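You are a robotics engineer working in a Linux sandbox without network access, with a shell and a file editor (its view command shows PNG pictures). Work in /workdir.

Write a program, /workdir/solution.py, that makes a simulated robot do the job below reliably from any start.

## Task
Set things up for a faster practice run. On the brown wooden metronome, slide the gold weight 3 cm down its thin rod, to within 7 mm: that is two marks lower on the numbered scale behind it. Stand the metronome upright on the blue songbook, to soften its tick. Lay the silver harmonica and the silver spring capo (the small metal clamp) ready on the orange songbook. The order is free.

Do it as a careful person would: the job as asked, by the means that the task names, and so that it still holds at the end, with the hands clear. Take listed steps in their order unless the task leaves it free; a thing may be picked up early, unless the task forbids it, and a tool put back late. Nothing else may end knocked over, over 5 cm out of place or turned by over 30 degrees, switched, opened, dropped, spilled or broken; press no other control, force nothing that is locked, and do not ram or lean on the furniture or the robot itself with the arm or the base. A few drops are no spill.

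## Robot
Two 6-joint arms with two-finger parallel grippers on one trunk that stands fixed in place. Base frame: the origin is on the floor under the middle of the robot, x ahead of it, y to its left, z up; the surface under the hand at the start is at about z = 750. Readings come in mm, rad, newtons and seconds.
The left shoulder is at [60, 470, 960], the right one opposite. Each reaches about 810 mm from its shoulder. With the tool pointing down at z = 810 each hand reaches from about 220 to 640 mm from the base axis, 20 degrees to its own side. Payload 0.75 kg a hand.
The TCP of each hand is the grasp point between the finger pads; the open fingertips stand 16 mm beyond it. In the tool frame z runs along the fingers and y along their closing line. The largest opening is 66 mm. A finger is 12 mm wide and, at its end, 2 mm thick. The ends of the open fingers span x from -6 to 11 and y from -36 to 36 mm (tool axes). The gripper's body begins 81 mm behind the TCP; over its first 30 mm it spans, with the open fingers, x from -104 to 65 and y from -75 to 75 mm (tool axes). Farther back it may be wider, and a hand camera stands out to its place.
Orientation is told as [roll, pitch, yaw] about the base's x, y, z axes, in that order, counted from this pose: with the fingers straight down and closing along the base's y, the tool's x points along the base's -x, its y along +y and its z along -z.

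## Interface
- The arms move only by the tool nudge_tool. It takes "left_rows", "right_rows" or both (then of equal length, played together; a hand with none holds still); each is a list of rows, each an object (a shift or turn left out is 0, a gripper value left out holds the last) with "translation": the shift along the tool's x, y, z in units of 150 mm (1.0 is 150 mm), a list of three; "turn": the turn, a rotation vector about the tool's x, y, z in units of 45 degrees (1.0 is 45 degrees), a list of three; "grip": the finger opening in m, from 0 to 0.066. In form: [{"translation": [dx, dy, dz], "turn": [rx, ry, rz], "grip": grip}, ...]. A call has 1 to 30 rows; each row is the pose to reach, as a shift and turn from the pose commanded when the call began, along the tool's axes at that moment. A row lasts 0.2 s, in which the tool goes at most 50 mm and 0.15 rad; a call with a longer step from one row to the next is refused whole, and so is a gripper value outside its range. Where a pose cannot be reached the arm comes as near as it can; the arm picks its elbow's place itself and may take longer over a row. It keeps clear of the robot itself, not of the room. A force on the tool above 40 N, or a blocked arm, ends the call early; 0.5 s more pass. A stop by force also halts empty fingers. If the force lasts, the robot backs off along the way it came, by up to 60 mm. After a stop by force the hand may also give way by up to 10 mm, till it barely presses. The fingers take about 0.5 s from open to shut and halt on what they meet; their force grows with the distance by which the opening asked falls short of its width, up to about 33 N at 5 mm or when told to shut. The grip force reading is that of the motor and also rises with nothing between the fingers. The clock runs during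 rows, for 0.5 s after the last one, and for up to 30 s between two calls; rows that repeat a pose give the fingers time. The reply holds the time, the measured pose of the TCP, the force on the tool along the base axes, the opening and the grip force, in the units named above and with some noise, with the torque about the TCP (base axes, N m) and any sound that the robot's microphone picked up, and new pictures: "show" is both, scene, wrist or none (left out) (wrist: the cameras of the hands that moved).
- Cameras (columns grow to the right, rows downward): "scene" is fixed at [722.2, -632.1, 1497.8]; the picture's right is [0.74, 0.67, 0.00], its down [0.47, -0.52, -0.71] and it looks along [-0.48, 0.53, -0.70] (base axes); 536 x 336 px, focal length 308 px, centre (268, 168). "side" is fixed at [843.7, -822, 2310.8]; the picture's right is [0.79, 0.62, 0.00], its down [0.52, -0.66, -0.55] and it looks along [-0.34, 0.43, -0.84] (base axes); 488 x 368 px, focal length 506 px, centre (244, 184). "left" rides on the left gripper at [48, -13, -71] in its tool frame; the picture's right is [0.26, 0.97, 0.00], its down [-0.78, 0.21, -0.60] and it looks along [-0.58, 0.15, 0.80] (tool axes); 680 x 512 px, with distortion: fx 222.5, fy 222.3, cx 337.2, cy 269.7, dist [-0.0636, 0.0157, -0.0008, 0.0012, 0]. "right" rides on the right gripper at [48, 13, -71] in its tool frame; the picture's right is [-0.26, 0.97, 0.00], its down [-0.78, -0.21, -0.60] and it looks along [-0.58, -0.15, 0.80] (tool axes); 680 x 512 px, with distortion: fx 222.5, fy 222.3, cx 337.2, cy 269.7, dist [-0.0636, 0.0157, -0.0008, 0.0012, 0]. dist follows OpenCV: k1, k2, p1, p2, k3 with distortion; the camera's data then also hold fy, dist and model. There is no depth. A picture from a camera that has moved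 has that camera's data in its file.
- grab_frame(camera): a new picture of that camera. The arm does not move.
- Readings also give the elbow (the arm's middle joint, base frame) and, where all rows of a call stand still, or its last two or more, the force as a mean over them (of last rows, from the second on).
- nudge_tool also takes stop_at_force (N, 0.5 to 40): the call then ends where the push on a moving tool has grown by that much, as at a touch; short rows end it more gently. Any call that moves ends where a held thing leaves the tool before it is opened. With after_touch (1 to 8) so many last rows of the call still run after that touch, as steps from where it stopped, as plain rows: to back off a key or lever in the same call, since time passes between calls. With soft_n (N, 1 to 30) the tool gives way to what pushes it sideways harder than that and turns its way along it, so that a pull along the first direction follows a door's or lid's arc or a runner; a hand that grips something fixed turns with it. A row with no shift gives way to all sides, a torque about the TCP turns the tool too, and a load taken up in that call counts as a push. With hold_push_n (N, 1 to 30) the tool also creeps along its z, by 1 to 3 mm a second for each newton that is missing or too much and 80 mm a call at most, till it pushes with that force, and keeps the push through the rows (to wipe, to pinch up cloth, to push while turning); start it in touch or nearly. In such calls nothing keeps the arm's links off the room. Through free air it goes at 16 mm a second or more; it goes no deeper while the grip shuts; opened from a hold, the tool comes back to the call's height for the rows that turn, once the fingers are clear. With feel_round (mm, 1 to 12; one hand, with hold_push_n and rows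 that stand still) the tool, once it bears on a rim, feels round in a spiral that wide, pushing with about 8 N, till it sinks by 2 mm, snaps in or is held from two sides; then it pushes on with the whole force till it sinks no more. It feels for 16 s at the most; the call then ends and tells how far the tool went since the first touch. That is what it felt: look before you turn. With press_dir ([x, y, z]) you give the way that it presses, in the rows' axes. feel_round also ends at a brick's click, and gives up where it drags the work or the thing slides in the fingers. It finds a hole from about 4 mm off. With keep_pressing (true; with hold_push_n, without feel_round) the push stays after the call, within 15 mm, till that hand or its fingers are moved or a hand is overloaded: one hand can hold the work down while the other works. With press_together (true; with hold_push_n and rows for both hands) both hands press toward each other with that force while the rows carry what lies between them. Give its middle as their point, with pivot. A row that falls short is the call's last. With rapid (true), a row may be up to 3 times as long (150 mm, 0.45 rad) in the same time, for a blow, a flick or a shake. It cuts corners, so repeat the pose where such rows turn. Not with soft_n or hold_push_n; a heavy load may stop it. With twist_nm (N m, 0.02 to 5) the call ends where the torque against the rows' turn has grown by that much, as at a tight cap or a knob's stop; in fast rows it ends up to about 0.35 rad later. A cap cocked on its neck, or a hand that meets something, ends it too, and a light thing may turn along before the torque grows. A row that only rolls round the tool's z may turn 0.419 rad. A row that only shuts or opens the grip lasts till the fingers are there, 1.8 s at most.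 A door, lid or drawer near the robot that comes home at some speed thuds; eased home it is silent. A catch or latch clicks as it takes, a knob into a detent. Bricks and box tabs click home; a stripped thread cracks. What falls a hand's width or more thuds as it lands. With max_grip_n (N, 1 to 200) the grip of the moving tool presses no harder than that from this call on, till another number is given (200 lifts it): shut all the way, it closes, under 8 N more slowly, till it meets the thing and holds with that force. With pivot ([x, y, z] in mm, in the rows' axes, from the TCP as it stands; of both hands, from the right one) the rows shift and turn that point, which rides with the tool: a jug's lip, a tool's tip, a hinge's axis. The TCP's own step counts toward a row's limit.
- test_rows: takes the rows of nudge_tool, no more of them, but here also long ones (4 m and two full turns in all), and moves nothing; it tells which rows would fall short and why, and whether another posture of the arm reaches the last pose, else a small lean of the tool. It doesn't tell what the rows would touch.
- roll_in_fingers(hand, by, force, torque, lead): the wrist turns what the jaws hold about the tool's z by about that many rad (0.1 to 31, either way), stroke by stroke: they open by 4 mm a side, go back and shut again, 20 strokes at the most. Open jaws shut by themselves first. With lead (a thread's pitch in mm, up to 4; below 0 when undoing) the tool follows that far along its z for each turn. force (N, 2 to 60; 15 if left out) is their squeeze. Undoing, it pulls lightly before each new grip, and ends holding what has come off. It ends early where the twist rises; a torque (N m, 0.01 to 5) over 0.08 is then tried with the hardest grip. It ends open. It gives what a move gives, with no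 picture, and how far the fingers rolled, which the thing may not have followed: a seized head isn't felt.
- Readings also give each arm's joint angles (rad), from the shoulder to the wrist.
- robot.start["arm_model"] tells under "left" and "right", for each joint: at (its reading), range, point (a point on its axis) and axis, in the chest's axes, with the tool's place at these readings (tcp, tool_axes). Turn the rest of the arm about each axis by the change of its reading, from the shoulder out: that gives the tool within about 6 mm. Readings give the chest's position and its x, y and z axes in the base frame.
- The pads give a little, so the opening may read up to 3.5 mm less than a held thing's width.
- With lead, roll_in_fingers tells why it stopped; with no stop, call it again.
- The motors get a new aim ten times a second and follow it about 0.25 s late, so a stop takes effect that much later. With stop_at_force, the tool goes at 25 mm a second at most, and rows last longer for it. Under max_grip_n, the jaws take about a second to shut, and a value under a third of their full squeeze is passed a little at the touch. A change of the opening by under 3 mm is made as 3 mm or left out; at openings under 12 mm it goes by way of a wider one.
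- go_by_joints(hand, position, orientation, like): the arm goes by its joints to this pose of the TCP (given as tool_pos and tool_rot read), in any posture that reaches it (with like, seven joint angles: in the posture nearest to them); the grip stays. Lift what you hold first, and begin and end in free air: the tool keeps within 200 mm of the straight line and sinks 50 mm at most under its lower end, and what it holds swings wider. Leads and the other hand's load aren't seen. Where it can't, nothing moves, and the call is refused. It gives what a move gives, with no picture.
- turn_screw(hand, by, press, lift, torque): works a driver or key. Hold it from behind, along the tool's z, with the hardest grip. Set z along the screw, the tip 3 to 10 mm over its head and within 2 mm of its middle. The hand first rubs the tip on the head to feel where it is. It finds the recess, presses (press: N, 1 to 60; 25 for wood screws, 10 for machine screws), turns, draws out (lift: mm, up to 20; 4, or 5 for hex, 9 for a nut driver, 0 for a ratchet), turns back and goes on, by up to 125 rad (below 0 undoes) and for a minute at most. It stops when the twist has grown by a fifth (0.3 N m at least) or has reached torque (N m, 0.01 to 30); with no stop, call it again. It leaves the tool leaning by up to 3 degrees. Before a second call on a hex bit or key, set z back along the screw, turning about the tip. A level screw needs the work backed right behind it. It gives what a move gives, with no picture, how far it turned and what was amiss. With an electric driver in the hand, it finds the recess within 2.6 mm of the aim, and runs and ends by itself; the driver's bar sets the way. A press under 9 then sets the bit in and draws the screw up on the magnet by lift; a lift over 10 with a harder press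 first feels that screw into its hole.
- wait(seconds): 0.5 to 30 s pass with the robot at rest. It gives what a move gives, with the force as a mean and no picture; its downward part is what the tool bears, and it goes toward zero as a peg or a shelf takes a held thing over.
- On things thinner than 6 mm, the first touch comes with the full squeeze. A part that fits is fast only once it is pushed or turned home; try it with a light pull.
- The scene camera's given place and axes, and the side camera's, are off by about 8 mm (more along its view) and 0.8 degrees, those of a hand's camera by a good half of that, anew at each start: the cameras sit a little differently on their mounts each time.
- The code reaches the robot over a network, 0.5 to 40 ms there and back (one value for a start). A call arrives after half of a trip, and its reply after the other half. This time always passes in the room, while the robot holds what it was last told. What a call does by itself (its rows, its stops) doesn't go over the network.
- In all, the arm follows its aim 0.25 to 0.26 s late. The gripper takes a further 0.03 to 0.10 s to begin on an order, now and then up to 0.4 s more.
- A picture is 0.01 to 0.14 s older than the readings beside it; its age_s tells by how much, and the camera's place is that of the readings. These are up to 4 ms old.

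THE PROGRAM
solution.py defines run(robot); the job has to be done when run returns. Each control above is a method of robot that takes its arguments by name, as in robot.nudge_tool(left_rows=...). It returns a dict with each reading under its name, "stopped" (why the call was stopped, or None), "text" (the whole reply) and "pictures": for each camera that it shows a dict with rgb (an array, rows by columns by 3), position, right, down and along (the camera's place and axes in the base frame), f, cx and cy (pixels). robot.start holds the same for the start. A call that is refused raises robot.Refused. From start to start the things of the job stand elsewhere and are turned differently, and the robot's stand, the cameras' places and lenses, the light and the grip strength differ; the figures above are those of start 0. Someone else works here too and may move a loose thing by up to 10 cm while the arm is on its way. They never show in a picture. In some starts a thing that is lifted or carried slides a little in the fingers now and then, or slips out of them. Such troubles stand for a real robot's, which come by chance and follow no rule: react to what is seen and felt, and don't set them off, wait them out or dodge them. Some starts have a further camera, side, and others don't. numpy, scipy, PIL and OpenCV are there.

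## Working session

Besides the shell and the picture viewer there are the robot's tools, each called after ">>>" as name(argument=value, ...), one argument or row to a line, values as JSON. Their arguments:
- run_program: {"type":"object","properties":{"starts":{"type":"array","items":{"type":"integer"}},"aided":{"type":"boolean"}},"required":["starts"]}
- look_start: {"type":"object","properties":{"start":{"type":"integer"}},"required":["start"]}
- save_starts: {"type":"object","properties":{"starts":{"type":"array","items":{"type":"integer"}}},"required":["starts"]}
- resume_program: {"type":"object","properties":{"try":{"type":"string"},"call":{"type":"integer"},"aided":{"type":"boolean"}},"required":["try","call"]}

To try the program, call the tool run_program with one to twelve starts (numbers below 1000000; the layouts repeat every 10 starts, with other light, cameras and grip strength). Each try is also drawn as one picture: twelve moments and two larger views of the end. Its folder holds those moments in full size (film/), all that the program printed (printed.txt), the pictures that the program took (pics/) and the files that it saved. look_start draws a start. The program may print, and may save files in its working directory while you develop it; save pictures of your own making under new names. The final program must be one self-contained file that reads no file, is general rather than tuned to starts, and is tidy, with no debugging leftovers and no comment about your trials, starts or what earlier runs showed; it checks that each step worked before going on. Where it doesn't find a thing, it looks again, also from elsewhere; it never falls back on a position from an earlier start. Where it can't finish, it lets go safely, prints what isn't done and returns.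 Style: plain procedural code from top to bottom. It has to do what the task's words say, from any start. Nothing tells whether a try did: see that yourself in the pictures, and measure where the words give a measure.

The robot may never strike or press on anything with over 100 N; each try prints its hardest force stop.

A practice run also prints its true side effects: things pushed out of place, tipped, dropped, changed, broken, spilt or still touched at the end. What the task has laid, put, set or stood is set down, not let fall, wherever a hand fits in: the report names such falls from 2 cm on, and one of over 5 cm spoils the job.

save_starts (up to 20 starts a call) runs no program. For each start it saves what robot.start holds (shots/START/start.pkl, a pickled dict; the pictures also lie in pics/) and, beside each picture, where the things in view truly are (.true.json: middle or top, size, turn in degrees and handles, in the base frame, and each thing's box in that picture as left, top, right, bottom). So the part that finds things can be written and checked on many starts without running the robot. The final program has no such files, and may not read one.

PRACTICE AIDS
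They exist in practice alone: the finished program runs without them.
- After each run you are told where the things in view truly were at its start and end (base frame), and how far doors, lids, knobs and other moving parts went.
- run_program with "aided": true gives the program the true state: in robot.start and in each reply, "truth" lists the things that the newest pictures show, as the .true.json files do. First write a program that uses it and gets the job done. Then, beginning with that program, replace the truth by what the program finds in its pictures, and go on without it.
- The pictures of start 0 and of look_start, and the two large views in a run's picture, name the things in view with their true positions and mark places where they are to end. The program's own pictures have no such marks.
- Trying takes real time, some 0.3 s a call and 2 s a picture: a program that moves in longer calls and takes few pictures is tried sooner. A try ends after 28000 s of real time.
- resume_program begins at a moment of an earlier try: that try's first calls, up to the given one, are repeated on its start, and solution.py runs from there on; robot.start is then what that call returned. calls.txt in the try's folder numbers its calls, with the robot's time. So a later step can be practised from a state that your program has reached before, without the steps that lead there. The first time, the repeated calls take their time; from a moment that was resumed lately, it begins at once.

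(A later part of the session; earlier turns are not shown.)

```bash
cd /workdir; sed -n 1,420p solution.py
```

```text
"""Set up a practice run: metronome on the blue songbook, its weight two marks lower, the rest on the orange one.

Each arm first calibrates itself on its songbook. Things are found by laying their known shapes on the hand
cameras' pictures, and are looked at again on the way down to them and after each step.
"""
import cv2
import numpy as np
from scipy.spatial.transform import Rotation

# Lengths are in mm, angles in rad; positions are in the base frame unless said otherwise.
SIDE = {"left": 1, "right": -1}
UP = np.array([0.0, 0.0, 1.0])
FINGERS_DOWN = np.diag([-1.0, 1.0, -1.0])
TABLE_Z = 750.0
TRAVEL_Z = 1030.0
FINGERTIP = np.array([3.5, 0.0, 16.0])

UPPER_ARM, ELBOW_SET, FOREARM, WRIST_TO_TCP = 300.0, 60.0, 300.0, 200.0
JOINT_LOW = np.array([-2.9, -1.6, 0.55, -2.9, 0.3, -2.95])
JOINT_HIGH = np.array([2.9, 1.15, 2.9, 2.9, 2.12, 2.95])
# How far a joint's command runs ahead of the joint while it turns backward or forward.
LEAD_BACK = np.array([-3.0, -29.0, -17.0, -3.0, -3.0, -4.0]) / 1000
LEAD_FORWARD = np.array([3.0, -3.0, 0.0, 3.0, 4.0, 5.0]) / 1000


# ---------------------------------------------------------------- geometry

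def turn(vector):
    return cv2.Rodrigues(np.asarray(vector, float))[0]


def turn_vector(matrix):
    return Rotation.from_matrix(matrix).as_rotvec()


def about_z(angle):
    c, s = np.cos(angle), np.sin(angle)
    return np.array([[c, -s, 0], [s, c, 0], [0, 0, 1.0]])


def about_y(angle):
    c, s = np.cos(angle), np.sin(angle)
    return np.array([[c, 0, s], [0, 1.0, 0], [-s, 0, c]])


def wrap(angle, period=2 * np.pi):
    return (angle + period / 2) % period - period / 2


def tool_axes(heading, lean=0.0):
    """Fingers down, leaning toward the heading; the camera sits behind them."""
    return about_z(heading) @ about_y(-lean) @ FINGERS_DOWN


def upright(axes):
    """The tool's axes with the same heading and no lean."""
    return tool_axes(np.arctan2(-axes[0, 1], axes[1, 1]))


def attitude(pose):
    """The axes of a thing whose pose is (x, y, z of its foot, yaw, pitch, roll), or of many."""
    return Rotation.from_euler("ZYX", pose[..., 3:]).as_matrix()


def to_base(pose, points):
    return np.asarray(points, float) @ attitude(pose).T + pose[:3]


def to_own(pose, points):
    return (np.asarray(points, float) - pose[:3]) @ attitude(pose)


# ---------------------------------------------------------------- arms

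def shoulder(hand):
    return np.array([60.0, 470.0 * SIDE[hand], 960.0])


def forward(hand, q):
    """The TCP's position and axes at the six joint angles q."""
    s = -SIDE[hand]
    waist = about_z(s * q[0])
    forearm = waist @ about_y(q[1] + q[2])
    axes = forearm @ about_z(s * q[3]) @ about_y(q[4]) @ about_z(s * q[5])
    elbow = shoulder(hand) + waist @ about_y(q[1]) @ [ELBOW_SET, 0, UPPER_ARM]
    return elbow + FOREARM * forearm[:, 2] + WRIST_TO_TCP * axes[:, 2], axes


def inverse(hand, position, axes):
    """Joint angles for a pose of the TCP, with the elbow up and the wrist bent down."""
    s = -SIDE[hand]
    wrist = position - WRIST_TO_TCP * axes[:, 2] - shoulder(hand)
    upper, kink = np.hypot(ELBOW_SET, UPPER_ARM), np.arctan2(ELBOW_SET, UPPER_ARM)
    bend = np.arccos(np.clip((wrist @ wrist - upper**2 - FOREARM**2) / (2 * upper * FOREARM), -1, 1))
    waist = np.arctan2(wrist[1], wrist[0])
    lift = (np.arctan2(np.hypot(wrist[0], wrist[1]), wrist[2])
            - np.arctan2(FOREARM * np.sin(bend), upper + FOREARM * np.cos(bend)))
    m = (about_z(waist) @ about_y(lift + bend)).T @ axes
    return np.array([s * waist, lift - kink, bend + kink, s * np.arctan2(m[1, 2], m[0, 2]),
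                     np.arccos(np.clip(m[2, 2], -1, 1)), s * np.arctan2(m[2, 1], -m[2, 0])])


def new_arm(robot, hand, things):
    """All that is known of one arm: its last readings and command, its calibration, and the things' poses."""
    arm = {"robot": robot, "hand": hand, "reply": robot.start, "cal": np.zeros(12), "table": TABLE_Z, "things": things}
    arm["command"] = read_joints(arm) + (LEAD_BACK + LEAD_FORWARD) / 2
    return arm


def read_pose(arm):
    axes = Rotation.from_euler("xyz", arm["reply"][arm["hand"] + "_tool_rot"]).as_matrix() @ FINGERS_DOWN
    return np.array(arm["reply"][arm["hand"] + "_tool_pos"], float), axes


def read_joints(arm):
    return inverse(arm["hand"], *read_pose(arm))


def opening(arm):
    return arm["reply"][arm["hand"] + "_grip_width"]


def tool_pose(arm):
    """Where the TCP truly is: the readings, corrected by the calibration."""
    return forward(arm["hand"], read_joints(arm) + arm["cal"][:6])


def joints_for(arm, position, axes):
    return inverse(arm["hand"], position, axes) - arm["cal"][:6]


def margin(path):
    """How far the joints stay from their limits along a path; below 0 it cannot be followed."""
    path = np.atleast_2d(path)
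    if len(path) > 1 and np.abs(np.diff(path, axis=0)).max() > 1.0:
        return -1.0
    return min((path - JOINT_LOW).min(), (JOINT_HIGH - path).min())


def straight_path(arm, start, goal, step=25.0, spin=None):
    """Joint angles along a straight line between two poses."""
    (p0, r0), (p1, r1) = start, goal
    spin = turn_vector(r1 @ r0.T) if spin is None else spin
    count = int(np.ceil(max(np.linalg.norm(p1 - p0) / step, np.linalg.norm(spin) / (0.004 * step), 1)))
    return np.array([joints_for(arm, p0 + u * (p1 - p0), turn(u * spin) @ r0)
                     for u in np.arange(1, count + 1) / count])


def nudge(arm, rows, **options):
    """Send rows to the arm. False if they were refused or stopped."""
    try:
        arm["reply"] = arm["robot"].nudge_tool(**{arm["hand"] + "_rows": rows}, **options)
    except arm["robot"].Refused:
        return False
    if arm["reply"]["stopped"]:
        arm["command"] = read_joints(arm)
    return not arm["reply"]["stopped"]


def play(arm, path, grip=None, rest=0, touch=False, **options):
    """Follow a path of joint angles, leading each joint by its friction. False if it was stopped.

    What the arm lags beyond that is put down to sag and made up by the next move, unless it may be in `touch`.
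    """
    for first in range(0, len(path), 20):
        last = read_joints(arm)
        lead = arm["command"] - last
        origin, axes = forward(arm["hand"], arm["command"])
        rows = []
        for q in path[first:first + 20]:
            lead = lead + np.clip(np.clip(lead + 3 * (q - last), LEAD_BACK, LEAD_FORWARD) - lead, -0.014, 0.014)
            last = q
            p, r = forward(arm["hand"], q + lead)
            rows.append({"translation": (axes.T @ (p - origin) / 150).tolist(),
                         "turn": (turn_vector(axes.T @ r) / (np.pi / 4)).tolist()})
        if first + 20 >= len(path):
            rows += [dict(rows[-1]) for _ in range(rest)]
        if grip is not None:
            rows[0]["grip"] = grip / 1000
        if not nudge(arm, rows, **options):
            return False
        reached = read_joints(arm)
        arm["command"] = last + lead if touch else np.clip(last + lead, reached + LEAD_BACK, reached + LEAD_FORWARD)
    return True


def glide(arm, position, axes=None, step=25.0, within=None, **options):
    """Move in a straight line; with `within`, correct until the TCP is that near. False if it fails."""
    axes = tool_pose(arm)[1] if axes is None else axes
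    for _ in range(4):
        path = straight_path(arm, tool_pose(arm), (position, axes), step)
        if margin(path[-1]) < -0.05 or margin(path) < -0.3 or not play(arm, path, **options):
            return False
        if within is None or np.linalg.norm(tool_pose(arm)[0] - position) < within:
            break
    return True


def swing(arm, position, axes, **options):
    """Move through free air with the joints turning evenly and the TCP not dipping on its way."""
    hand, start, goal = arm["hand"], read_joints(arm), joints_for(arm, position, axes)
    if margin(goal) < -0.05:
        return False
    poses = [forward(hand, q) for q in np.linspace(start, goal, 21)]
    pace = max(max(np.linalg.norm(p1 - p0) / 35, np.linalg.norm(turn_vector(r1 @ r0.T)) / 0.11)
               for (p0, r0), (p1, r1) in zip(poses, poses[1:]))
    poses = [forward(hand, q) for q in np.linspace(start, goal, int(20 * pace) + 2)]
    lowest = min(poses[0][0][2], poses[-1][0][2])
    return play(arm, [inverse(hand, np.r_[p[:2], max(p[2], lowest)], r) for p, r in poses[1:]], **options)


def set_grip(arm, width, **options):
    """Open or shut the fingers in place and return the opening that they reach."""
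    for _ in range(3):
        if nudge(arm, [{"grip": width / 1000}, {}, {}], **options):
            break
    return opening(arm)


# ---------------------------------------------------------------- shapes

FOOT = [(0, 1), (1, 2), (2, 3), (3, 0)]
TOP = [(4, 5), (5, 6), (6, 7), (7, 4)]
POSTS = [(0, 4), (1, 5), (2, 6), (3, 7)]
BOOKS = ("blue book", "orange book")
BOOK_HALF, BOOK_HEIGHT = np.array([75.2, 105.2]), 11.7


def block(low, high):
    """Corners of a block between two level rectangles, each (z, x from, x to, y from, y to)."""
    return np.array([[x, y, z] for z, x0, x1, y0, y1 in (low, high)
                     for x, y in ((x0, y0), (x1, y0), (x1, y1), (x0, y1))], float)


def planes(corners):
    faces = np.array([(0, 3, 2), (4, 5, 6), (0, 1, 5), (1, 2, 6), (2, 3, 7), (3, 0, 4)])
    a, b, c = corners[faces.T]
    normals = np.cross(b - a, c - a)
    normals /= np.linalg.norm(normals, axis=1, keepdims=True)
    return normals, (normals * a).sum(1)


def edges(corners, pairs):
    return [(corners[a], corners[b]) for a, b in pairs]


def rim(half_x, half_y, z):
    return edges(block(*[(z, -half_x, half_x, -half_y, half_y)] * 2), FOOT)


def dots(lines, pitch):
    """Evenly spaced points along lines, and the lines' directions there."""
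    points, tangents = [], []
    for a, b in np.array(lines, float):
        length = np.linalg.norm(b - a)
        count = max(int(length / pitch), 1)
        points += [a + (b - a) * k / (count + 1) for k in range(1, count + 1)]
        tangents += [(b - a) / length] * count
    return np.array(points), np.array(tangents)


def hidden(solids, points, eye):
    """Which points have one of the solids between themselves and the eye."""
    covered = np.zeros(len(points), bool)
    for normals, offsets in solids:
        height, slope = points @ normals.T - offsets + 0.2, (eye - points) @ normals.T + 1e-9
        crossing = -height / slope
        covered |= np.where(slope < 0, crossing, 0).max(1) < np.where(slope > 0, crossing, 1).min(1)
    return covered


def make_shape(blocks, lines, pitch, coloured=None, plain=None):
    """Blocks that hide what is behind them, lines that show as edges, lines with and without the thing's colour."""
    shape = {"solids": [planes(corners) for corners in blocks]}
    shape["points"], shape["tangents"] = dots(lines, pitch)
    if coloured:
        shape["coloured"], shape["plain"] = dots(coloured, 4 * pitch)[0], dots(plain, 4 * pitch)[0]
    return shape


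def book_shape():
    body = block((0, -75.2, 75.2, -105.2, 105.2), (BOOK_HEIGHT, -75.2, 75.2, -105.2, 105.2))
    return make_shape([body], edges(body, TOP + FOOT), 7, rim(62, 92, 12), rim(90, 120, 12))


def metronome_shape():
    """Its front, with the scale and the rod, faces its own -y."""
    plinth = block((0, -58, 58, -55.8, 55.8), (6.1, -58, 58, -55.8, 55.8))
    chest = block((6.1, -54.5, 54.5, -52.6, 52.6), (63.7, -43.6, 43.6, -45, 40.1))
    tower = block((63.7, -43.6, 43.6, -20.9, 40.1), (205, -16.2, 16.2, -20.9, 8.7))
    cap = block((205, -18.4, 18.4, -22.4, 10.4), (221.2, -1.5, 1.5, -7.5, -4.5))
    scale = np.array([[-13.5, -21.4, 68.6], [13.5, -21.4, 68.6], [13.5, -21.4, 199.3], [-13.5, -21.4, 199.3]])
    ledge = [(chest[4], chest[5]), (chest[4], tower[0]), (chest[5], tower[1]), (tower[0], tower[1])]
    lines = (edges(plinth, TOP + FOOT) + edges(chest, POSTS) + ledge + edges(tower, POSTS)
             + edges(cap, FOOT + POSTS) + edges(scale, FOOT))
    wood = [line for s in (-1, 1) for line in (
        [(s * 55, -38, 10), (s * 20, -17, 190)], [(s * 55, 38, 10), (s * 20, 5, 190)],
        [(s * 43, 5, 70), (s * 18, -9, 200)], [(s * 43, -5, 70), (s * 18, -3, 200)],
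        [(s * 4, 39.5, 70), (s * 4, 10.5, 200)], [(s * 9, 39.5, 70), (s * 9, 10.5, 200)],
        [(s * 40, 53, 10), (s * 25, 30, 115)], [(s * 32, -21.5, 70), (s * 18, -21.5, 160)])]
    pale = [[(x, -22, 80), (x, -22, 200)] for x in (-7, -4, 4, 7)]
    return make_shape([plinth, chest, tower, cap], lines, 5, wood, pale + rim(74, 72, 0))


def weight_shape():
    """The metronome's sliding weight about its middle, with the pale scale behind it."""
    body = block((-8.8, -6.4, 6.4, -2.8, 2.8), (6.5, -9.1, 9.1, -2.8, 2.8))
    face = [[(x, -3, -12), (x, -3, 9)] for x in (-4, 0, 4)]
    scale = [[(x, 7.5, z), (x, 7.5, z + 12)] for x in (-7, 7) for z in (-36, 12)]
    return make_shape([body], edges(body, TOP + FOOT + POSTS), 1, face, scale)


def harmonica_shape():
    body = block((2, -49.5, 49.5, -13.2, 13.2), (18, -49.5, 49.5, -13.2, 13.2))
    middle = [[(-55, y, 20), (55, y, 20)] for y in (-6, 6)]
    return make_shape([body], edges(body, TOP + FOOT), 3, middle, rim(60, 25, 10))


def capo_shape():
    """Round bars on a pivot at its origin; the two jaws point along its own -x."""
    bars = np.array([[-62, 11.2, -10, 11.2], [-10, 11.2, -2, 4], [1.9, -5.7, 9.9, -49.3], [6, 0.4, 17, 2.4],
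                     [22, -1, 43.1, -37.9], [-51.7, -5, -30.4, -9], [-30.4, -9, -5, -2]])
    bars = np.insert(bars.reshape(-1, 2, 2), 2, 5.0, axis=2)
    along = (bars[:, 1] - bars[:, 0])[:, None]
    across = np.cross(UP, along / np.linalg.norm(along, axis=2, keepdims=True))
    lines = [*(bars + 3.9 * across), *(bars - 3.9 * across)]
    lines += [(bars[k, end] - 3.9 * across[k, 0], bars[k, end] + 3.9 * across[k, 0])
              for k, end in ((0, 0), (2, 1), (4, 1))]
    beside = [*(bars + 11 * across)[[0, 2, 4]], *(bars - 11 * across)[[0, 2, 4]]]
    return make_shape([], lines, 2, [*bars[:5]], beside)


def finger_shape(width):
    """The tips of both fingers in the tool frame."""
    blocks = [block((-34, -19.3, 18.6, *sorted((s * (width / 2 + 5), s * (width / 2 + 23.9)))),
                    (16, -1.4, 8.5, *sorted((s * (width / 2 - 0.1), s * (width / 2 + 1.8))))) for s in (-1, 1)]
    lines = edges(blocks[0], [(1, 5), (3, 7), (6, 7)]) + edges(blocks[1], [(2, 6), (0, 4), (4, 5)])
    return make_shape(blocks, lines, 2)


def finger_blocks(width, spare):
    """Both fingers in full, grown by `spare`."""
    sections = (((-42, -22, 21, 28), (16, -1.5, 8.5, 2)), ((-66, -22, 31, 30), (-42, -22, 26, 28)),
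                ((-95, -16, 22, 30), (-66, -16, 22, 30)))
    return [block(*[(z + spare * (z > 0), x0 - spare, x1 + spare,
                     *sorted((s * (width / 2 - spare), s * (width / 2 + thick + spare))))
                    for z, x0, x1, thick in section]) for section in sections for s in (-1, 1)]


SHAPES = {"blue book": book_shape(), "orange book": book_shape(), "metronome": metronome_shape(),
          "weight": weight_shape(), "harmonica": harmonica_shape(), "capo": capo_shape()}


# ---------------------------------------------------------------- pictures

# Spread of a calibration: six joint offsets, the camera's turn and shift on its mount, the table's height.
CAL_SPREAD = np.array([0.02, 0.008, 0.008, 0.05, 0.025, 0.02, 0.006, 0.006, 0.003, 4.0, 3.5, 5.5, 1.0])
# Spread of one picture's turn and shift from where the calibration puts it.
VIEW_SPREAD = np.array([0.0015, 0.0015, 0.0015, 0.35, 0.35, 0.35])


def make_view(arm):
    """The hand camera's picture in the last reply, with the readings that place it."""
    picture = arm["reply"]["pictures"][arm["hand"]]
    view = {"joints": read_joints(arm), "opening": opening(arm), "slack": np.zeros(6),
            "image": cv2.GaussianBlur(np.asarray(picture["rgb"], np.float32), (0, 0), 0.8),
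            "focus": np.array([picture["f"], picture.get("fy", picture["f"])]),
            "centre": np.array([picture["cx"], picture["cy"]]),
            "lens": np.array(picture.get("dist", np.zeros(5)), float)}
    place_camera(arm, view)
    mask_fingers(arm, view)
    return view


def mount(hand, cal):
    """The camera's place and axes in the tool frame."""
    axes = about_z(np.radians(-14.85 * SIDE[hand])) @ about_y(np.radians(-36.65)) @ about_z(np.pi / 2)
    return np.array([48, -13 * SIDE[hand], -71]) + cal[9:], turn(cal[6:9]) @ axes


def camera_pose(hand, view, cal):
    position, axes = forward(hand, view["joints"] + cal[:6])
    eye, camera = mount(hand, cal)
    return position + axes @ eye + view["slack"][3:], turn(view["slack"][:3]) @ axes @ camera


def place_camera(arm, view):
    view["eye"], view["axes"] = camera_pose(arm["hand"], view, arm["cal"])


def project(view, points):
    local = (points - view["eye"]) @ view["axes"]
    depth = np.maximum(local[..., 2], 1.0)
    x, y = local[..., 0] / depth, local[..., 1] / depth
    k1, k2, p1, p2 = view["lens"][:4]
    r = x * x + y * y
    gain = 1 + r * (k1 + r * k2)
    return np.stack([x * gain + 2 * p1 * x * y + p2 * (r + 2 * x * x),
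                     y * gain + p1 * (r + 2 * y * y) + 2 * p2 * x * y], -1) * view["focus"] + view["centre"]


def sample(image, pixels):
    """Values of an image at pixel positions; 0 outside of it."""
    grid = np.clip(pixels, -9, 9999).reshape(len(pixels), -1, 2).astype(np.float32)
    return cv2.remap(image, grid, None, cv2.INTER_LINEAR).reshape(pixels.shape[:-1] + image.shape[2:])


def mask_fingers(arm, view):
    """Note in the view which pixels show the room rather than the fingers."""
    rows, columns = view["image"].shape[:2]
    grid = np.mgrid[1.5:rows:4, 1.5:columns:4][::-1].transpose(1, 2, 0)
    matrix = np.array([[view["focus"][0], 0, view["centre"][0]], [0, view["focus"][1], view["centre"][1]], [0, 0, 1]])
    flat = cv2.undistortPoints(grid.reshape(-1, 1, 2), matrix, view["lens"])[:, 0]
    eye, axes = mount(arm["hand"], arm["cal"])
    ends = eye + 500 * np.c_[flat, np.ones(len(flat))] @ axes.T
    fingers = finger_blocks(view["opening"], 1.0 if arm["cal"].any() else 4.0)
    free = ~hidden([planes(corners) for corners in fingers], ends, eye)
    free = cv2.erode(free.reshape(grid.shape[:2]).astype(np.float32), np.ones((3, 3)), borderValue=0)
    view["free"] = cv2.resize(free, (columns, rows))
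```

>>> run_program(
  starts=[11030,12141,13252,14363,15474,16585,17696,18707,19818,20929],
  aided=false,
)

```text
start 11030: the program ran to its end; ended at 409 s after 193 calls; force stops 0; side effects: none; picture: runs/017_start11030/film.png
truly, at the start (base frame, mm): harmonica middle [469.0, -384.0, 760.0], turned 39.0 degrees; songbook middle [440.0, -120.0, 756.0], turned -90.0 degrees; metronome weight middle [329.0, 340.0, 893.0], slid to -0.0 (shut -45.0, open 15.0); metronome middle [356.0, 350.0, 861.0], turned -69.0 degrees; songbook middle [453.0, 66.0, 756.0], turned -83.0 degrees; ukulele capo middle [344.0, -355.0, 755.0], turned -165.0 degrees; metronome winding key middle [388.0, 287.0, 800.0], turned to 0.0 degrees (shut 0.0, open 2880.0); metronome pendulum middle [329.0, 340.0, 779.0], turned to 0.0 degrees (shut -32.0, open 32.0); capo lever middle [319.0, -368.0, 755.0], turned to 0.0 degrees (shut 0.0, open -24.0); spruce ukulele a string middle [673.0, -97.0, 816.0], slid to 0.0 (shut 0.0, open 3.0); spruce ukulele e string middle [684.0, -97.0, 816.0], slid to 0.0 (shut 0.0, open 3.0); spruce ukulele c string middle [695.0, -97.0, 816.0], slid to 0.0 (shut 0.0, open 3.0); spruce ukulele g string middle [706.0, -97.0, 816.0], slid to 0.0 (shut 0.0, open 3.0); spruce ukulele middle [690.0, -89.0, 787.0], turned 180.0 degrees
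truly, at the end (base frame, mm): harmonica middle [487.0, -119.0, 772.0], turned 90.0 degrees; songbook middle [446.0, -119.0, 756.0], turned -90.0 degrees; metronome weight middle [443.0, 97.0, 875.0], slid to -29.5 (shut -45.0, open 15.0); metronome middle [451.0, 69.0, 873.0], turned -164.0 degrees; songbook middle [453.0, 66.0, 756.0], turned -83.0 degrees; ukulele capo middle [406.0, -101.0, 767.0], turned -93.0 degrees; capo lever middle [411.0, -128.0, 767.0], turned to 0.0 degrees (shut 0.0, open -24.0)
truly, parts that move: metronome weight slides from -45 (shut) to 15 (open) mm: -0 at the start, -29.5 to -0 on the way, -29.5 at the end; metronome winding key turns from 0 (shut) to 2880 (open) degrees: 0 at the start, 0 to 0 on the way, 0 at the end; metronome pendulum turns from -32 (shut) to 32 (open) degrees: 0 at the start, -0.5 to 0.4 on the way, 0.1 at the end; capo lever turns from 0 (shut) to -24 (open) degrees: 0 at the start, 0 to 0 on the way, 0 at the end; spruce ukulele a string slides from 0 (shut) to 3 (open) mm: 0 at the start, 0 to 0 on the way, 0 at the end; spruce ukulele e string slides from 0 (shut) to 3 (open) mm: 0 at the start, 0 to 0 on the way, 0 at the end; spruce ukulele c string slides from 0 (shut) to 3 (open) mm: 0 at the start, 0 to 0 on the way, 0 at the end; spruce ukulele g string slides from 0 (shut) to 3 (open) mm: 0 at the start, 0 to 0 on the way, 0 at the end
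Done.

start 12141: the program ran to its end; ended at 380 s after 175 calls; force stops 0; side effects: none; picture: runs/017_start12141/film.png
truly, at the start (base frame, mm): harmonica middle [471.0, -329.0, 760.0], turned 64.0 degrees; songbook middle [403.0, -155.0, 756.0], turned 94.0 degrees; metronome weight middle [357.0, 247.0, 893.0], slid to -0.0 (shut -45.0, open 15.0); metronome middle [386.0, 252.0, 861.0], turned -81.0 degrees; songbook middle [450.0, 80.0, 756.0], turned -90.0 degrees; ukulele capo middle [353.0, -376.0, 755.0], turned -65.0 degrees; metronome winding key middle [405.0, 184.0, 800.0], turned to 0.0 degrees (shut 0.0, open 2880.0); metronome pendulum middle [357.0, 247.0, 779.0], turned to -0.0 degrees (shut -32.0, open 32.0); capo lever middle [370.0, -398.0, 755.0], turned to 0.0 degrees (shut 0.0, open -24.0); spruce ukulele middle [690.0, -89.0, 787.0], turned 180.0 degrees; spruce ukulele a string middle [673.0, -97.0, 816.0], slid to 0.0 (shut 0.0, open 3.0); spruce ukulele e string middle [684.0, -97.0, 816.0], slid to 0.0 (shut 0.0, open 3.0)
truly, at the end (base frame, mm): harmonica middle [443.0, -151.0, 772.0], turned 95.0 degrees; songbook middle [402.0, -155.0, 756.0], turned 94.0 degrees; metronome weight middle [423.0, 80.0, 874.0], slid to -30.6 (shut -45.0, open 15.0); metronome middle [452.0, 80.0, 873.0], turned -89.0 degrees; songbook middle [450.0, 80.0, 756.0], turned -90.0 degrees; ukulele capo middle [367.0, -139.0, 767.0], turned -89.0 degrees; capo lever middle [373.0, -166.0, 767.0], turned to 0.0 degrees (shut 0.0, open -24.0)
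truly, parts that move: metronome weight slides from -45 (shut) to 15 (open) mm: -0 at the start, -30.6 to 0.3 on the way, -30.6 at the end; metronome winding key turns from 0 (shut) to 2880 (open) degrees: 0 at the start, 0 to 0 on the way, 0 at the end; metronome pendulum turns from -32 (shut) to 32 (open) degrees: -0 at the start, -0.1 to 0.7 on the way, -0.1 at the end; capo lever turns from 0 (shut) to -24 (open) degrees: 0 at the start, 0 to 0 on the way, 0 at the end; spruce ukulele a string slides from 0 (shut) to 3 (open) mm: 0 at the start, 0 to 0 on the way, 0 at the end; spruce ukulele e string slides from 0 (shut) to 3 (open) mm: 0 at the start, 0 to 0 on the way, 0 at the end; spruce ukulele c string slides from 0 (shut) to 3 (open) mm: 0 at the start, 0 to 0 on the way, 0 at the end; spruce ukulele g string slides from 0 (shut) to 3 (open) mm: 0 at the start, 0 to 0 on the way, 0 at the end
Done.

start 13252: the program ran to its end; ended at 443 s after 207 calls; force stops 0; side effects: none; picture: runs/017_start13252/film.png
truly, at the start (base frame, mm): harmonica middle [543.0, -265.0, 760.0], turned -127.0 degrees; songbook middle [455.0, -120.0, 756.0], turned 87.0 degrees; metronome weight middle [486.0, 396.0, 893.0], slid to -0.0 (shut -45.0, open 15.0); metronome middle [457.0, 391.0, 861.0], turned 99.0 degrees; songbook middle [502.0, 129.0, 756.0], turned 101.0 degrees; ukulele capo middle [384.0, -279.0, 755.0], turned 101.0 degrees; capo lever middle [372.0, -253.0, 755.0], turned to 0.0 degrees (shut 0.0, open -24.0); metronome pendulum middle [486.0, 396.0, 779.0], turned to -0.0 degrees (shut -32.0, open 32.0); metronome winding key middle [438.0, 459.0, 800.0], turned to 0.0 degrees (shut 0.0, open 2880.0)
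truly, at the end (base frame, mm): harmonica middle [498.0, -122.0, 772.0], turned -93.0 degrees; songbook middle [455.0, -120.0, 756.0], turned 87.0 degrees; metronome weight middle [494.0, 158.0, 875.0], slid to -29.7 (shut -45.0, open 15.0); metronome middle [501.0, 130.0, 873.0], turned -169.0 degrees; songbook middle [502.0, 129.0, 756.0], turned 101.0 degrees; ukulele capo middle [411.0, -142.0, 767.0], turned 79.0 degrees
truly, parts that move: metronome weight slides from -45 (shut) to 15 (open) mm: -0 at the start, -29.7 to -0 on the way, -29.7 at the end; capo lever turns from 0 (shut) to -24 (open) degrees: 0 at the start, 0 to 0 on the way, 0 at the end; metronome pendulum turns from -32 (shut) to 32 (open) degrees: -0 at the start, -1.6 to 1.1 on the way, 1.1 at the end; metronome winding key turns from 0 (shut) to 2880 (open) degrees: 0 at the start, 0 to 0 on the way, 0 at the end; spruce ukulele a string slides from 0 (shut) to 3 (open) mm: 0 at the start, 0 to 0 on the way, 0 at the end; spruce ukulele e string slides from 0 (shut) to 3 (open) mm: 0 at the start, 0 to 0 on the way, 0 at the end; spruce ukulele c string slides from 0 (shut) to 3 (open) mm: 0 at the start, 0 to 0 on the way, 0 at the end; spruce ukulele g string slides from 0 (shut) to 3 (open) mm: 0 at the start, 0 to 0 on the way, 0 at the end
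Done.

start 14363: the program ran to its end; ended at 425 s after 190 calls; force stops 0; side effects: none; picture: runs/017_start14363/film.png
truly, at the start (base frame, mm): harmonica middle [395.0, -390.0, 760.0], turned 94.0 degrees; songbook middle [356.0, -142.0, 756.0], turned -99.0 degrees; metronome weight middle [358.0, 307.0, 893.0], slid to -0.0 (shut -45.0, open 15.0); metronome middle [330.0, 299.0, 861.0], turned 106.0 degrees; songbook middle [384.0, 42.0, 756.0], turned -91.0 degrees; ukulele capo middle [304.0, -424.0, 755.0], turned 54.0 degrees; metronome pendulum middle [358.0, 307.0, 779.0], turned to -0.0 degrees (shut -32.0, open 32.0); metronome winding key middle [303.0, 364.0, 800.0], turned to 0.0 degrees (shut 0.0, open 2880.0); spruce ukulele a string middle [623.0, -147.0, 816.0], slid to 0.0 (shut 0.0, open 3.0); spruce ukulele e string middle [634.0, -147.0, 816.0], slid to 0.0 (shut 0.0, open 3.0); spruce ukulele c string middle [645.0, -147.0, 816.0], slid to 0.0 (shut 0.0, open 3.0); capo lever middle [314.0, -398.0, 755.0], turned to 0.0 degrees (shut 0.0, open -24.0); spruce ukulele g string middle [656.0, -147.0, 816.0], slid to 0.0 (shut 0.0, open 3.0); spruce ukulele a string tuning peg middle [598.0, -377.0, 774.0], turned to 0.0 degrees (shut 0.0, open 360.0); spruce ukulele e string tuning peg middle [598.0, -411.0, 765.0], turned to 0.0 degrees (shut 0.0, open 360.0); spruce ukulele middle [640.0, -139.0, 787.0], turned 180.0 degrees
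truly, at the end (base frame, mm): harmonica middle [390.0, -151.0, 772.0], turned 82.0 degrees; songbook middle [353.0, -142.0, 756.0], turned -99.0 degrees; metronome weight middle [383.0, 72.0, 874.0], slid to -30.8 (shut -45.0, open 15.0); metronome middle [382.0, 42.0, 873.0], turned 179.0 degrees; songbook middle [384.0, 42.0, 756.0], turned -91.0 degrees; ukulele capo middle [306.0, -153.0, 767.0], turned 77.0 degrees; instrument cleaner spray middle [650.0, 480.0, 862.0], turned -78.0 degrees; spruce ukulele a string tuning peg middle [598.0, -377.0, 774.0], turned to 0.0 degrees (shut 0.0, open 360.0); spruce ukulele e string tuning peg middle [598.0, -411.0, 765.0], turned to 0.0 degrees (shut 0.0, open 360.0); capo lever middle [306.0, -125.0, 767.0], turned to 0.0 degrees (shut 0.0, open -24.0)
truly, parts that move: metronome weight slides from -45 (shut) to 15 (open) mm: -0 at the start, -31.6 to 0.4 on the way, -30.8 at the end; metronome pendulum turns from -32 (shut) to 32 (open) degrees: -0 at the start, -0.6 to 0.9 on the way, 0.2 at the end; metronome winding key turns from 0 (shut) to 2880 (open) degrees: 0 at the start, 0 to 0 on the way, 0 at the end; spruce ukulele a string slides from 0 (shut) to 3 (open) mm: 0 at the start, 0 to 0 on the way, 0 at the end; spruce ukulele e string slides from 0 (shut) to 3 (open) mm: 0 at the start, 0 to 0 on the way, 0 at the end; spruce ukulele c string slides from 0 (shut) to 3 (open) mm: 0 at the start, 0 to 0 on the way, 0 at the end; capo lever turns from 0 (shut) to -24 (open) degrees: 0 at the start, 0 to 0 on the way, 0 at the end; spruce ukulele g string slides from 0 (shut) to 3 (open) mm: 0 at the start, 0 to 0 on the way, 0 at the end
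Done.

start 15474: the program ran to its end; ended at 446 s after 196 calls; force stops 0; side effects: none; picture: runs/017_start15474/film.png
truly, at the start (base frame, mm): harmonica middle [450.0, -316.0, 760.0], turned 40.0 degrees; songbook middle [404.0, -139.0, 756.0], turned 91.0 degrees; metronome weight middle [334.0, 259.0, 893.0], slid to -0.0 (shut -45.0, open 15.0); metronome middle [363.0, 262.0, 861.0], turned -85.0 degrees; songbook middle [331.0, 77.0, 756.0], turned 87.0 degrees; ukulele capo middle [307.0, -337.0, 755.0], turned -150.0 degrees; metronome winding key middle [377.0, 193.0, 800.0], turned to 0.0 degrees (shut 0.0, open 2880.0); metronome pendulum middle [334.0, 259.0, 779.0], turned to -0.0 degrees (shut -32.0, open 32.0); capo lever middle [286.0, -356.0, 755.0], turned to 0.0 degrees (shut 0.0, open -24.0); spruce ukulele a string middle [623.0, -97.0, 816.0], slid to 0.0 (shut 0.0, open 3.0); spruce ukulele e string middle [634.0, -97.0, 816.0], slid to 0.0 (shut 0.0, open 3.0); spruce ukulele c string middle [645.0, -97.0, 816.0], slid to 0.0 (shut 0.0, open 3.0); spruce ukulele g string middle [656.0, -97.0, 816.0], slid to 0.0 (shut 0.0, open 3.0); spruce ukulele a string tuning peg middle [598.0, -327.0, 774.0], turned to 0.0 degrees (shut 0.0, open 360.0); spruce ukulele middle [640.0, -89.0, 787.0], turned 180.0 degrees; spruce ukulele e string tuning peg middle [598.0, -361.0, 765.0], turned to 0.0 degrees (shut 0.0, open 360.0)
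truly, at the end (base frame, mm): harmonica middle [442.0, -138.0, 772.0], turned 91.0 degrees; songbook middle [403.0, -139.0, 756.0], turned 91.0 degrees; metronome weight middle [301.0, 78.0, 874.0], slid to -30.5 (shut -45.0, open 15.0); metronome middle [330.0, 77.0, 873.0], turned -92.0 degrees; songbook middle [331.0, 77.0, 756.0], turned 87.0 degrees; ukulele capo middle [368.0, -124.0, 767.0], turned -90.0 degrees; instrument cleaner spray middle [650.0, 530.0, 862.0], turned -78.0 degrees; capo lever middle [375.0, -151.0, 767.0], turned to 0.0 degrees (shut 0.0, open -24.0); spruce ukulele e string tuning peg middle [598.0, -361.0, 765.0], turned to 0.0 degrees (shut 0.0, open 360.0); spruce ukulele a string tuning peg middle [598.0, -327.0, 774.0], turned to 0.0 degrees (shut 0.0, open 360.0)
truly, parts that move: metronome weight slides from -45 (shut) to 15 (open) mm: -0 at the start, -30.5 to -0 on the way, -30.5 at the end; metronome winding key turns from 0 (shut) to 2880 (open) degrees: 0 at the start, 0 to 0 on the way, 0 at the end; metronome pendulum turns from -32 (shut) to 32 (open) degrees: -0 at the start, -0.5 to 0.1 on the way, 0.1 at the end; capo lever turns from 0 (shut) to -24 (open) degrees: 0 at the start, 0 to 0 on the way, 0 at the end; spruce ukulele a string slides from 0 (shut) to 3 (open) mm: 0 at the start, 0 to 0 on the way, 0 at the end; spruce ukulele e string slides from 0 (shut) to 3 (open) mm: 0 at the start, 0 to 0 on the way, 0 at the end; spruce ukulele c string slides from 0 (shut) to 3 (open) mm: 0 at the start, 0 to 0 on the way, 0 at the end; spruce ukulele g string slides from 0 (shut) to 3 (open) mm: 0 at the start, 0 to 0 on the way, 0 at the end
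Done.

start 16585: the program ran to its end; ended at 519 s after 252 calls; force stops 0; side effects: none; picture: runs/017_start16585/film.png
truly, at the start (base frame, mm): harmonica middle [448.0, -348.0, 760.0], turned -160.0 degrees; songbook middle [390.0, -76.0, 756.0], turned -105.0 degrees; metronome middle [506.0, 409.0, 861.0], turned -88.0 degrees; songbook middle [406.0, 114.0, 756.0], turned 90.0 degrees; ukulele capo middle [417.0, -249.0, 755.0], turned 37.0 degrees; capo lever middle [435.0, -228.0, 755.0], turned to 0.0 degrees (shut 0.0, open -24.0); metronome winding key middle [517.0, 339.0, 800.0], turned to 0.0 degrees (shut 0.0, open 2880.0); spruce ukulele a string middle [673.0, -47.0, 816.0], slid to 0.0 (shut 0.0, open 3.0); spruce ukulele e string middle [684.0, -47.0, 816.0], slid to 0.0 (shut 0.0, open 3.0); spruce ukulele c string middle [695.0, -47.0, 816.0], slid to 0.0 (shut 0.0, open 3.0); spruce ukulele g string middle [706.0, -47.0, 816.0], slid to 0.0 (shut 0.0, open 3.0); spruce ukulele middle [690.0, -39.0, 787.0], turned 180.0 degrees; spruce ukulele a string tuning peg middle [648.0, -277.0, 774.0], turned to 0.0 degrees (shut 0.0, open 360.0)
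truly, at the end (base frame, mm): harmonica middle [358.0, -69.0, 772.0], turned -105.0 degrees; songbook middle [398.0, -79.0, 756.0], turned -104.0 degrees; metronome weight middle [373.0, 113.0, 875.0], slid to -29.3 (shut -45.0, open 15.0); metronome middle [402.0, 112.0, 873.0], turned -91.0 degrees; songbook middle [406.0, 114.0, 756.0], turned 90.0 degrees; ukulele capo middle [424.0, -103.0, 767.0], turned 68.0 degrees; metronome pendulum middle [373.0, 113.0, 791.0], turned to 0.0 degrees (shut -32.0, open 32.0)
truly, parts that move: capo lever turns from 0 (shut) to -24 (open) degrees: 0 at the start, 0 to 0 on the way, 0 at the end; metronome winding key turns from 0 (shut) to 2880 (open) degrees: 0 at the start, 0 to 0 on the way, 0 at the end; spruce ukulele a string slides from 0 (shut) to 3 (open) mm: 0 at the start, 0 to 0 on the way, 0 at the end; spruce ukulele e string slides from 0 (shut) to 3 (open) mm: 0 at the start, 0 to 0 on the way, 0 at the end; spruce ukulele c string slides from 0 (shut) to 3 (open) mm: 0 at the start, 0 to 0 on the way, 0 at the end; spruce ukulele g string slides from 0 (shut) to 3 (open) mm: 0 at the start, 0 to 0 on the way, 0 at the end; spruce ukulele a string tuning peg turns from 0 (shut) to 360 (open) degrees: 0 at the start, 0 to 0 on the way, 0 at the end; spruce ukulele e string tuning peg turns from 0 (shut) to 360 (open) degrees: 0 at the start, 0 to 0 on the way, 0 at the end
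Done.

start 17696: the program ran to its end; ended at 417 s after 200 calls; force stops 0; side effects: none; picture: runs/017_start17696/film.png
truly, at the start (base frame, mm): harmonica middle [474.0, -321.0, 760.0], turned -60.0 degrees; songbook middle [355.0, -156.0, 756.0], turned -95.0 degrees; metronome middle [475.0, 277.0, 861.0], turned -90.0 degrees; songbook middle [411.0, 63.0, 756.0], turned 98.0 degrees; ukulele capo middle [336.0, -420.0, 755.0], turned 39.0 degrees; metronome winding key middle [483.0, 207.0, 800.0], turned to 0.0 degrees (shut 0.0, open 2880.0); spruce ukulele middle [640.0, -139.0, 787.0], turned 180.0 degrees; capo lever middle [353.0, -398.0, 755.0], turned to 0.0 degrees (shut 0.0, open -24.0); spruce ukulele a string middle [623.0, -147.0, 816.0], slid to 0.0 (shut 0.0, open 3.0); spruce ukulele e string middle [634.0, -147.0, 816.0], slid to 0.0 (shut 0.0, open 3.0); spruce ukulele c string middle [645.0, -147.0, 816.0], slid to 0.0 (shut 0.0, open 3.0); spruce ukulele g string middle [656.0, -147.0, 816.0], slid to 0.0 (shut 0.0, open 3.0)
truly, at the end (base frame, mm): harmonica middle [311.0, -151.0, 772.0], turned -96.0 degrees; songbook middle [350.0, -156.0, 756.0], turned -95.0 degrees; metronome weight middle [382.0, 58.0, 873.0], slid to -31.1 (shut -45.0, open 15.0); metronome middle [411.0, 63.0, 873.0], turned -82.0 degrees; songbook middle [411.0, 63.0, 756.0], turned 98.0 degrees; ukulele capo middle [388.0, -175.0, 767.0], turned 82.0 degrees; spruce ukulele a string tuning peg middle [598.0, -377.0, 774.0], turned to 0.0 degrees (shut 0.0, open 360.0); spruce ukulele e string tuning peg middle [598.0, -411.0, 765.0], turned to 0.0 degrees (shut 0.0, open 360.0); instrument cleaner spray middle [650.0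, 480.0, 862.0], turned -78.0 degrees; capo lever middle [385.0, -147.0, 767.0], turned to 0.0 degrees (shut 0.0, open -24.0)
truly, parts that move: metronome winding key turns from 0 (shut) to 2880 (open) degrees: 0 at the start, 0 to 0 on the way, 0 at the end; capo lever turns from 0 (shut) to -24 (open) degrees: 0 at the start, 0 to 0 on the way, 0 at the end; spruce ukulele a string slides from 0 (shut) to 3 (open) mm: 0 at the start, 0 to 0 on the way, 0 at the end; spruce ukulele e string slides from 0 (shut) to 3 (open) mm: 0 at the start, 0 to 0 on the way, 0 at the end; spruce ukulele c string slides from 0 (shut) to 3 (open) mm: 0 at the start, 0 to 0 on the way, 0 at the end; spruce ukulele g string slides from 0 (shut) to 3 (open) mm: 0 at the start, 0 to 0 on the way, 0 at the end; spruce ukulele a string tuning peg turns from 0 (shut) to 360 (open) degrees: 0 at the start, 0 to 0 on the way, 0 at the end; spruce ukulele e string tuning peg turns from 0 (shut) to 360 (open) degrees: 0 at the start, 0 to 0 on the way, 0 at the end
Done.

start 18707: the program ran to its end; ended at 367 s after 176 calls; force stops 0; side effects: none; picture: runs/017_start18707/film.png
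truly, at the start (base frame, mm): harmonica middle [364.0, -372.0, 760.0], turned 38.0 degrees; songbook middle [440.0, -120.0, 756.0], turned -90.0 degrees; metronome weight middle [426.0, 314.0, 893.0], slid to -0.0 (shut -45.0, open 15.0); metronome middle [451.0, 300.0, 861.0], turned -121.0 degrees; songbook middle [397.0, 87.0, 756.0], turned 115.0 degrees; ukulele capo middle [346.0, -270.0, 755.0], turned -80.0 degrees; metronome winding key middle [423.0, 235.0, 800.0], turned to 0.0 degrees (shut 0.0, open 2880.0); metronome pendulum middle [426.0, 314.0, 779.0], turned to -0.0 degrees (shut -32.0, open 32.0); capo lever middle [357.0, -296.0, 755.0], turned to 0.0 degrees (shut 0.0, open -24.0); spruce ukulele a string middle [673.0, -97.0, 816.0], slid to 0.0 (shut 0.0, open 3.0); spruce ukulele e string middle [684.0, -97.0, 816.0], slid to 0.0 (shut 0.0, open 3.0); spruce ukulele c string middle [695.0, -97.0, 816.0], slid to 0.0 (shut 0.0, open 3.0); spruce ukulele g string middle [706.0, -97.0, 816.0], slid to 0.0 (shut 0.0, open 3.0); spruce ukulele middle [690.0, -89.0, 787.0], turned 180.0 degrees
truly, at the end (base frame, mm): harmonica middle [476.0, -119.0, 772.0], turned 90.0 degrees; songbook middle [436.0, -121.0, 756.0], turned -90.0 degrees; metronome weight middle [372.0, 74.0, 875.0], slid to -29.6 (shut -45.0, open 15.0); metronome middle [398.0, 87.0, 873.0], turned -64.0 degrees; songbook middle [397.0, 87.0, 756.0], turned 115.0 degrees; ukulele capo middle [400.0, -103.0, 767.0], turned -93.0 degrees; capo lever middle [405.0, -131.0, 767.0], turned to 0.0 degrees (shut 0.0, open -24.0)
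truly, parts that move: metronome weight slides from -45 (shut) to 15 (open) mm: -0 at the start, -29.6 to 0.1 on the way, -29.6 at the end; metronome winding key turns from 0 (shut) to 2880 (open) degrees: 0 at the start, 0 to 0 on the way, 0 at the end; metronome pendulum turns from -32 (shut) to 32 (open) degrees: -0 at the start, -1.3 to 0.4 on the way, 0.3 at the end; capo lever turns from 0 (shut) to -24 (open) degrees: 0 at the start, 0 to 0 on the way, 0 at the end; spruce ukulele a string slides from 0 (shut) to 3 (open) mm: 0 at the start, 0 to 0 on the way, 0 at the end; spruce ukulele e string slides from 0 (shut) to 3 (open) mm: 0 at the start, 0 to 0 on the way, 0 at the end; spruce ukulele c string slides from 0 (shut) to 3 (open) mm: 0 at the start, 0 to 0 on the way, 0 at the end; spruce ukulele g string slides from 0 (shut) to 3 (open) mm: 0 at the start, 0 to 0 on the way, 0 at the end
Done.

start 19818: the program ran to its end; ended at 506 s after 250 calls; force stops 0; side effects: none; picture: runs/017_start19818/film.png
truly, at the start (base frame, mm): harmonica middle [445.0, -248.0, 760.0], turned 112.0 degrees; songbook middle [351.0, -100.0, 756.0], turned 88.0 degrees; metronome weight middle [326.0, 367.0, 893.0], slid to -0.0 (shut -45.0, open 15.0); metronome middle [355.0, 366.0, 861.0], turned -91.0 degrees; songbook middle [352.0, 108.0, 756.0], turned -80.0 degrees; ukulele capo middle [321.0, -281.0, 755.0], turned -78.0 degrees; metronome winding key middle [362.0, 296.0, 800.0], turned to 0.0 degrees (shut 0.0, open 2880.0); metronome pendulum middle [326.0, 367.0, 779.0], turned to -0.0 degrees (shut -32.0, open 32.0); spruce ukulele a string middle [623.0, -47.0, 816.0], slid to 0.0 (shut 0.0, open 3.0); spruce ukulele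 e string middle [634.0, -47.0, 816.0], slid to 0.0 (shut 0.0, open 3.0); spruce ukulele c string middle [645.0, -47.0, 816.0], slid to 0.0 (shut 0.0, open 3.0); spruce ukulele g string middle [656.0, -47.0, 816.0], slid to 0.0 (shut 0.0, open 3.0); capo lever middle [334.0, -307.0, 755.0], turned to 0.0 degrees (shut 0.0, open -24.0); spruce ukulele middle [640.0, -39.0, 787.0], turned 180.0 degrees; spruce ukulele a string tuning peg middle [598.0, -277.0, 774.0], turned to 0.0 degrees (shut 0.0, open 360.0)
truly, at the end (base frame, mm): harmonica middle [393.0, -101.0, 772.0], turned 89.0 degrees; songbook middle [351.0, -100.0, 756.0], turned 88.0 degrees; metronome weight middle [323.0, 103.0, 875.0], slid to -29.7 (shut -45.0, open 15.0); metronome middle [352.0, 108.0, 873.0], turned -80.0 degrees; songbook middle [352.0, 108.0, 756.0], turned -80.0 degrees; ukulele capo middle [314.0, -81.0, 767.0], turned -96.0 degrees; metronome pendulum middle [323.0, 103.0, 791.0], turned to -0.2 degrees (shut -32.0, open 32.0); spruce ukulele e string tuning peg middle [598.0, -311.0, 765.0], turned to 0.0 degrees (shut 0.0, open 360.0); spruce ukulele a string tuning peg middle [598.0, -277.0, 774.0], turned to 0.0 degrees (shut 0.0, open 360.0)
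truly, parts that move: metronome weight slides from -45 (shut) to 15 (open) mm: -0 at the start, -29.7 to -0 on the way, -29.7 at the end; metronome winding key turns from 0 (shut) to 2880 (open) degrees: 0 at the start, 0 to 0 on the way, 0 at the end; metronome pendulum turns from -32 (shut) to 32 (open) degrees: -0 at the start, -2.2 to -0 on the way, -0.2 at the end; spruce ukulele a string slides from 0 (shut) to 3 (open) mm: 0 at the start, 0 to 0 on the way, 0 at the end; spruce ukulele e string slides from 0 (shut) to 3 (open) mm: 0 at the start, 0 to 0 on the way, 0 at the end; spruce ukulele c string slides from 0 (shut) to 3 (open) mm: 0 at the start, 0 to 0 on the way, 0 at the end; spruce ukulele g string slides from 0 (shut) to 3 (open) mm: 0 at the start, 0 to 0 on the way, 0 at the end; capo lever turns from 0 (shut) to -24 (open) degrees: 0 at the start, 0 to 0 on the way, 0 at the end
Done.

start 20929: the program ran to its end; ended at 466 s after 223 calls; force stops 0; side effects: none; picture: runs/017_start20929/film.png
truly, at the start (base frame, mm): harmonica middle [401.0, -328.0, 760.0], turned 89.0 degrees; songbook middle [466.0, -142.0, 756.0], turned 4.0 degrees; metronome weight middle [369.0, 336.0, 893.0], slid to -0.0 (shut -45.0, open 15.0); metronome middle [397.0, 328.0, 861.0], turned -106.0 degrees; songbook middle [464.0, 69.0, 756.0], turned -82.0 degrees; ukulele capo middle [331.0, -356.0, 755.0], turned -77.0 degrees; metronome winding key middle [386.0, 258.0, 800.0], turned to 0.0 degrees (shut 0.0, open 2880.0); metronome pendulum middle [369.0, 336.0, 779.0], turned to -0.0 degrees (shut -32.0, open 32.0); spruce ukulele a string middle [673.0, -97.0, 816.0], slid to 0.0 (shut 0.0, open 3.0); spruce ukulele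 e string middle [684.0, -97.0, 816.0], slid to 0.0 (shut 0.0, open 3.0); capo lever middle [343.0, -382.0, 755.0], turned to 0.0 degrees (shut 0.0, open -24.0); spruce ukulele c string middle [695.0, -97.0, 816.0], slid to 0.0 (shut 0.0, open 3.0); spruce ukulele g string middle [706.0, -97.0, 816.0], slid to 0.0 (shut 0.0, open 3.0); spruce ukulele middle [690.0, -89.0, 787.0], turned 180.0 degrees
truly, at the end (base frame, mm): harmonica middle [465.0, -95.0, 772.0], turned -176.0 degrees; songbook middle [467.0, -136.0, 756.0], turned 4.0 degrees; metronome weight middle [455.0, 98.0, 873.0], slid to -31.4 (shut -45.0, open 15.0); metronome middle [464.0, 70.0, 873.0], turned -164.0 degrees; songbook middle [464.0, 69.0, 756.0], turned -83.0 degrees; ukulele capo middle [453.0, -175.0, 767.0], turned -2.0 degrees; capo lever middle [481.0, -170.0, 767.0], turned to 0.0 degrees (shut 0.0, open -24.0)
truly, parts that move: metronome weight slides from -45 (shut) to 15 (open) mm: -0 at the start, -31.4 to -0 on the way, -31.4 at the end; metronome winding key turns from 0 (shut) to 2880 (open) degrees: 0 at the start, 0 to 0 on the way, 0 at the end; metronome pendulum turns from -32 (shut) to 32 (open) degrees: -0 at the start, -0.5 to 0.5 on the way, -0.1 at the end; spruce ukulele a string slides from 0 (shut) to 3 (open) mm: 0 at the start, 0 to 0 on the way, 0 at the end; spruce ukulele e string slides from 0 (shut) to 3 (open) mm: 0 at the start, 0 to 0 on the way, 0 at the end; capo lever turns from 0 (shut) to -24 (open) degrees: 0 at the start, 0 to 0 on the way, 0 at the end; spruce ukulele c string slides from 0 (shut) to 3 (open) mm: 0 at the start, 0 to 0 on the way, 0 at the end; spruce ukulele g string slides from 0 (shut) to 3 (open) mm: 0 at the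 start, 0 to 0 on the way, 0 at the end
Done.
```

```bash
cd /workdir/runs; for d in 017_*; do echo "== $d: $(wc -l < $d/calls.txt) calls, $(ls $d/pics/*.png | wc -l) pics"; cat $d/printed.txt; done; head -5 017_start16585/calls.txt; grep -il "thud\|left the tool\|leaves" 017_*/calls.txt; ls 017_start16585
```

```text
== 017_start11030: 193 calls, 60 pics
Done.
== 017_start12141: 175 calls, 58 pics
Done.
== 017_start13252: 207 calls, 65 pics
Done.
== 017_start14363: 190 calls, 62 pics
Done.
== 017_start15474: 196 calls, 69 pics
Done.
== 017_start16585: 252 calls, 79 pics
Done.
== 017_start17696: 200 calls, 65 pics
Done.
== 017_start18707: 176 calls, 58 pics
Done.
== 017_start19818: 250 calls, 80 pics
Done.
== 017_start20929: 223 calls, 71 pics
Done.
1 2.2 s nudge_tool
2 3.2 s nudge_tool
3 4.5 s nudge_tool
4 5.2 s nudge_tool
5 9.9 s nudge_tool
calls.txt
film
film.png
pics
printed.txt
solution.py
```

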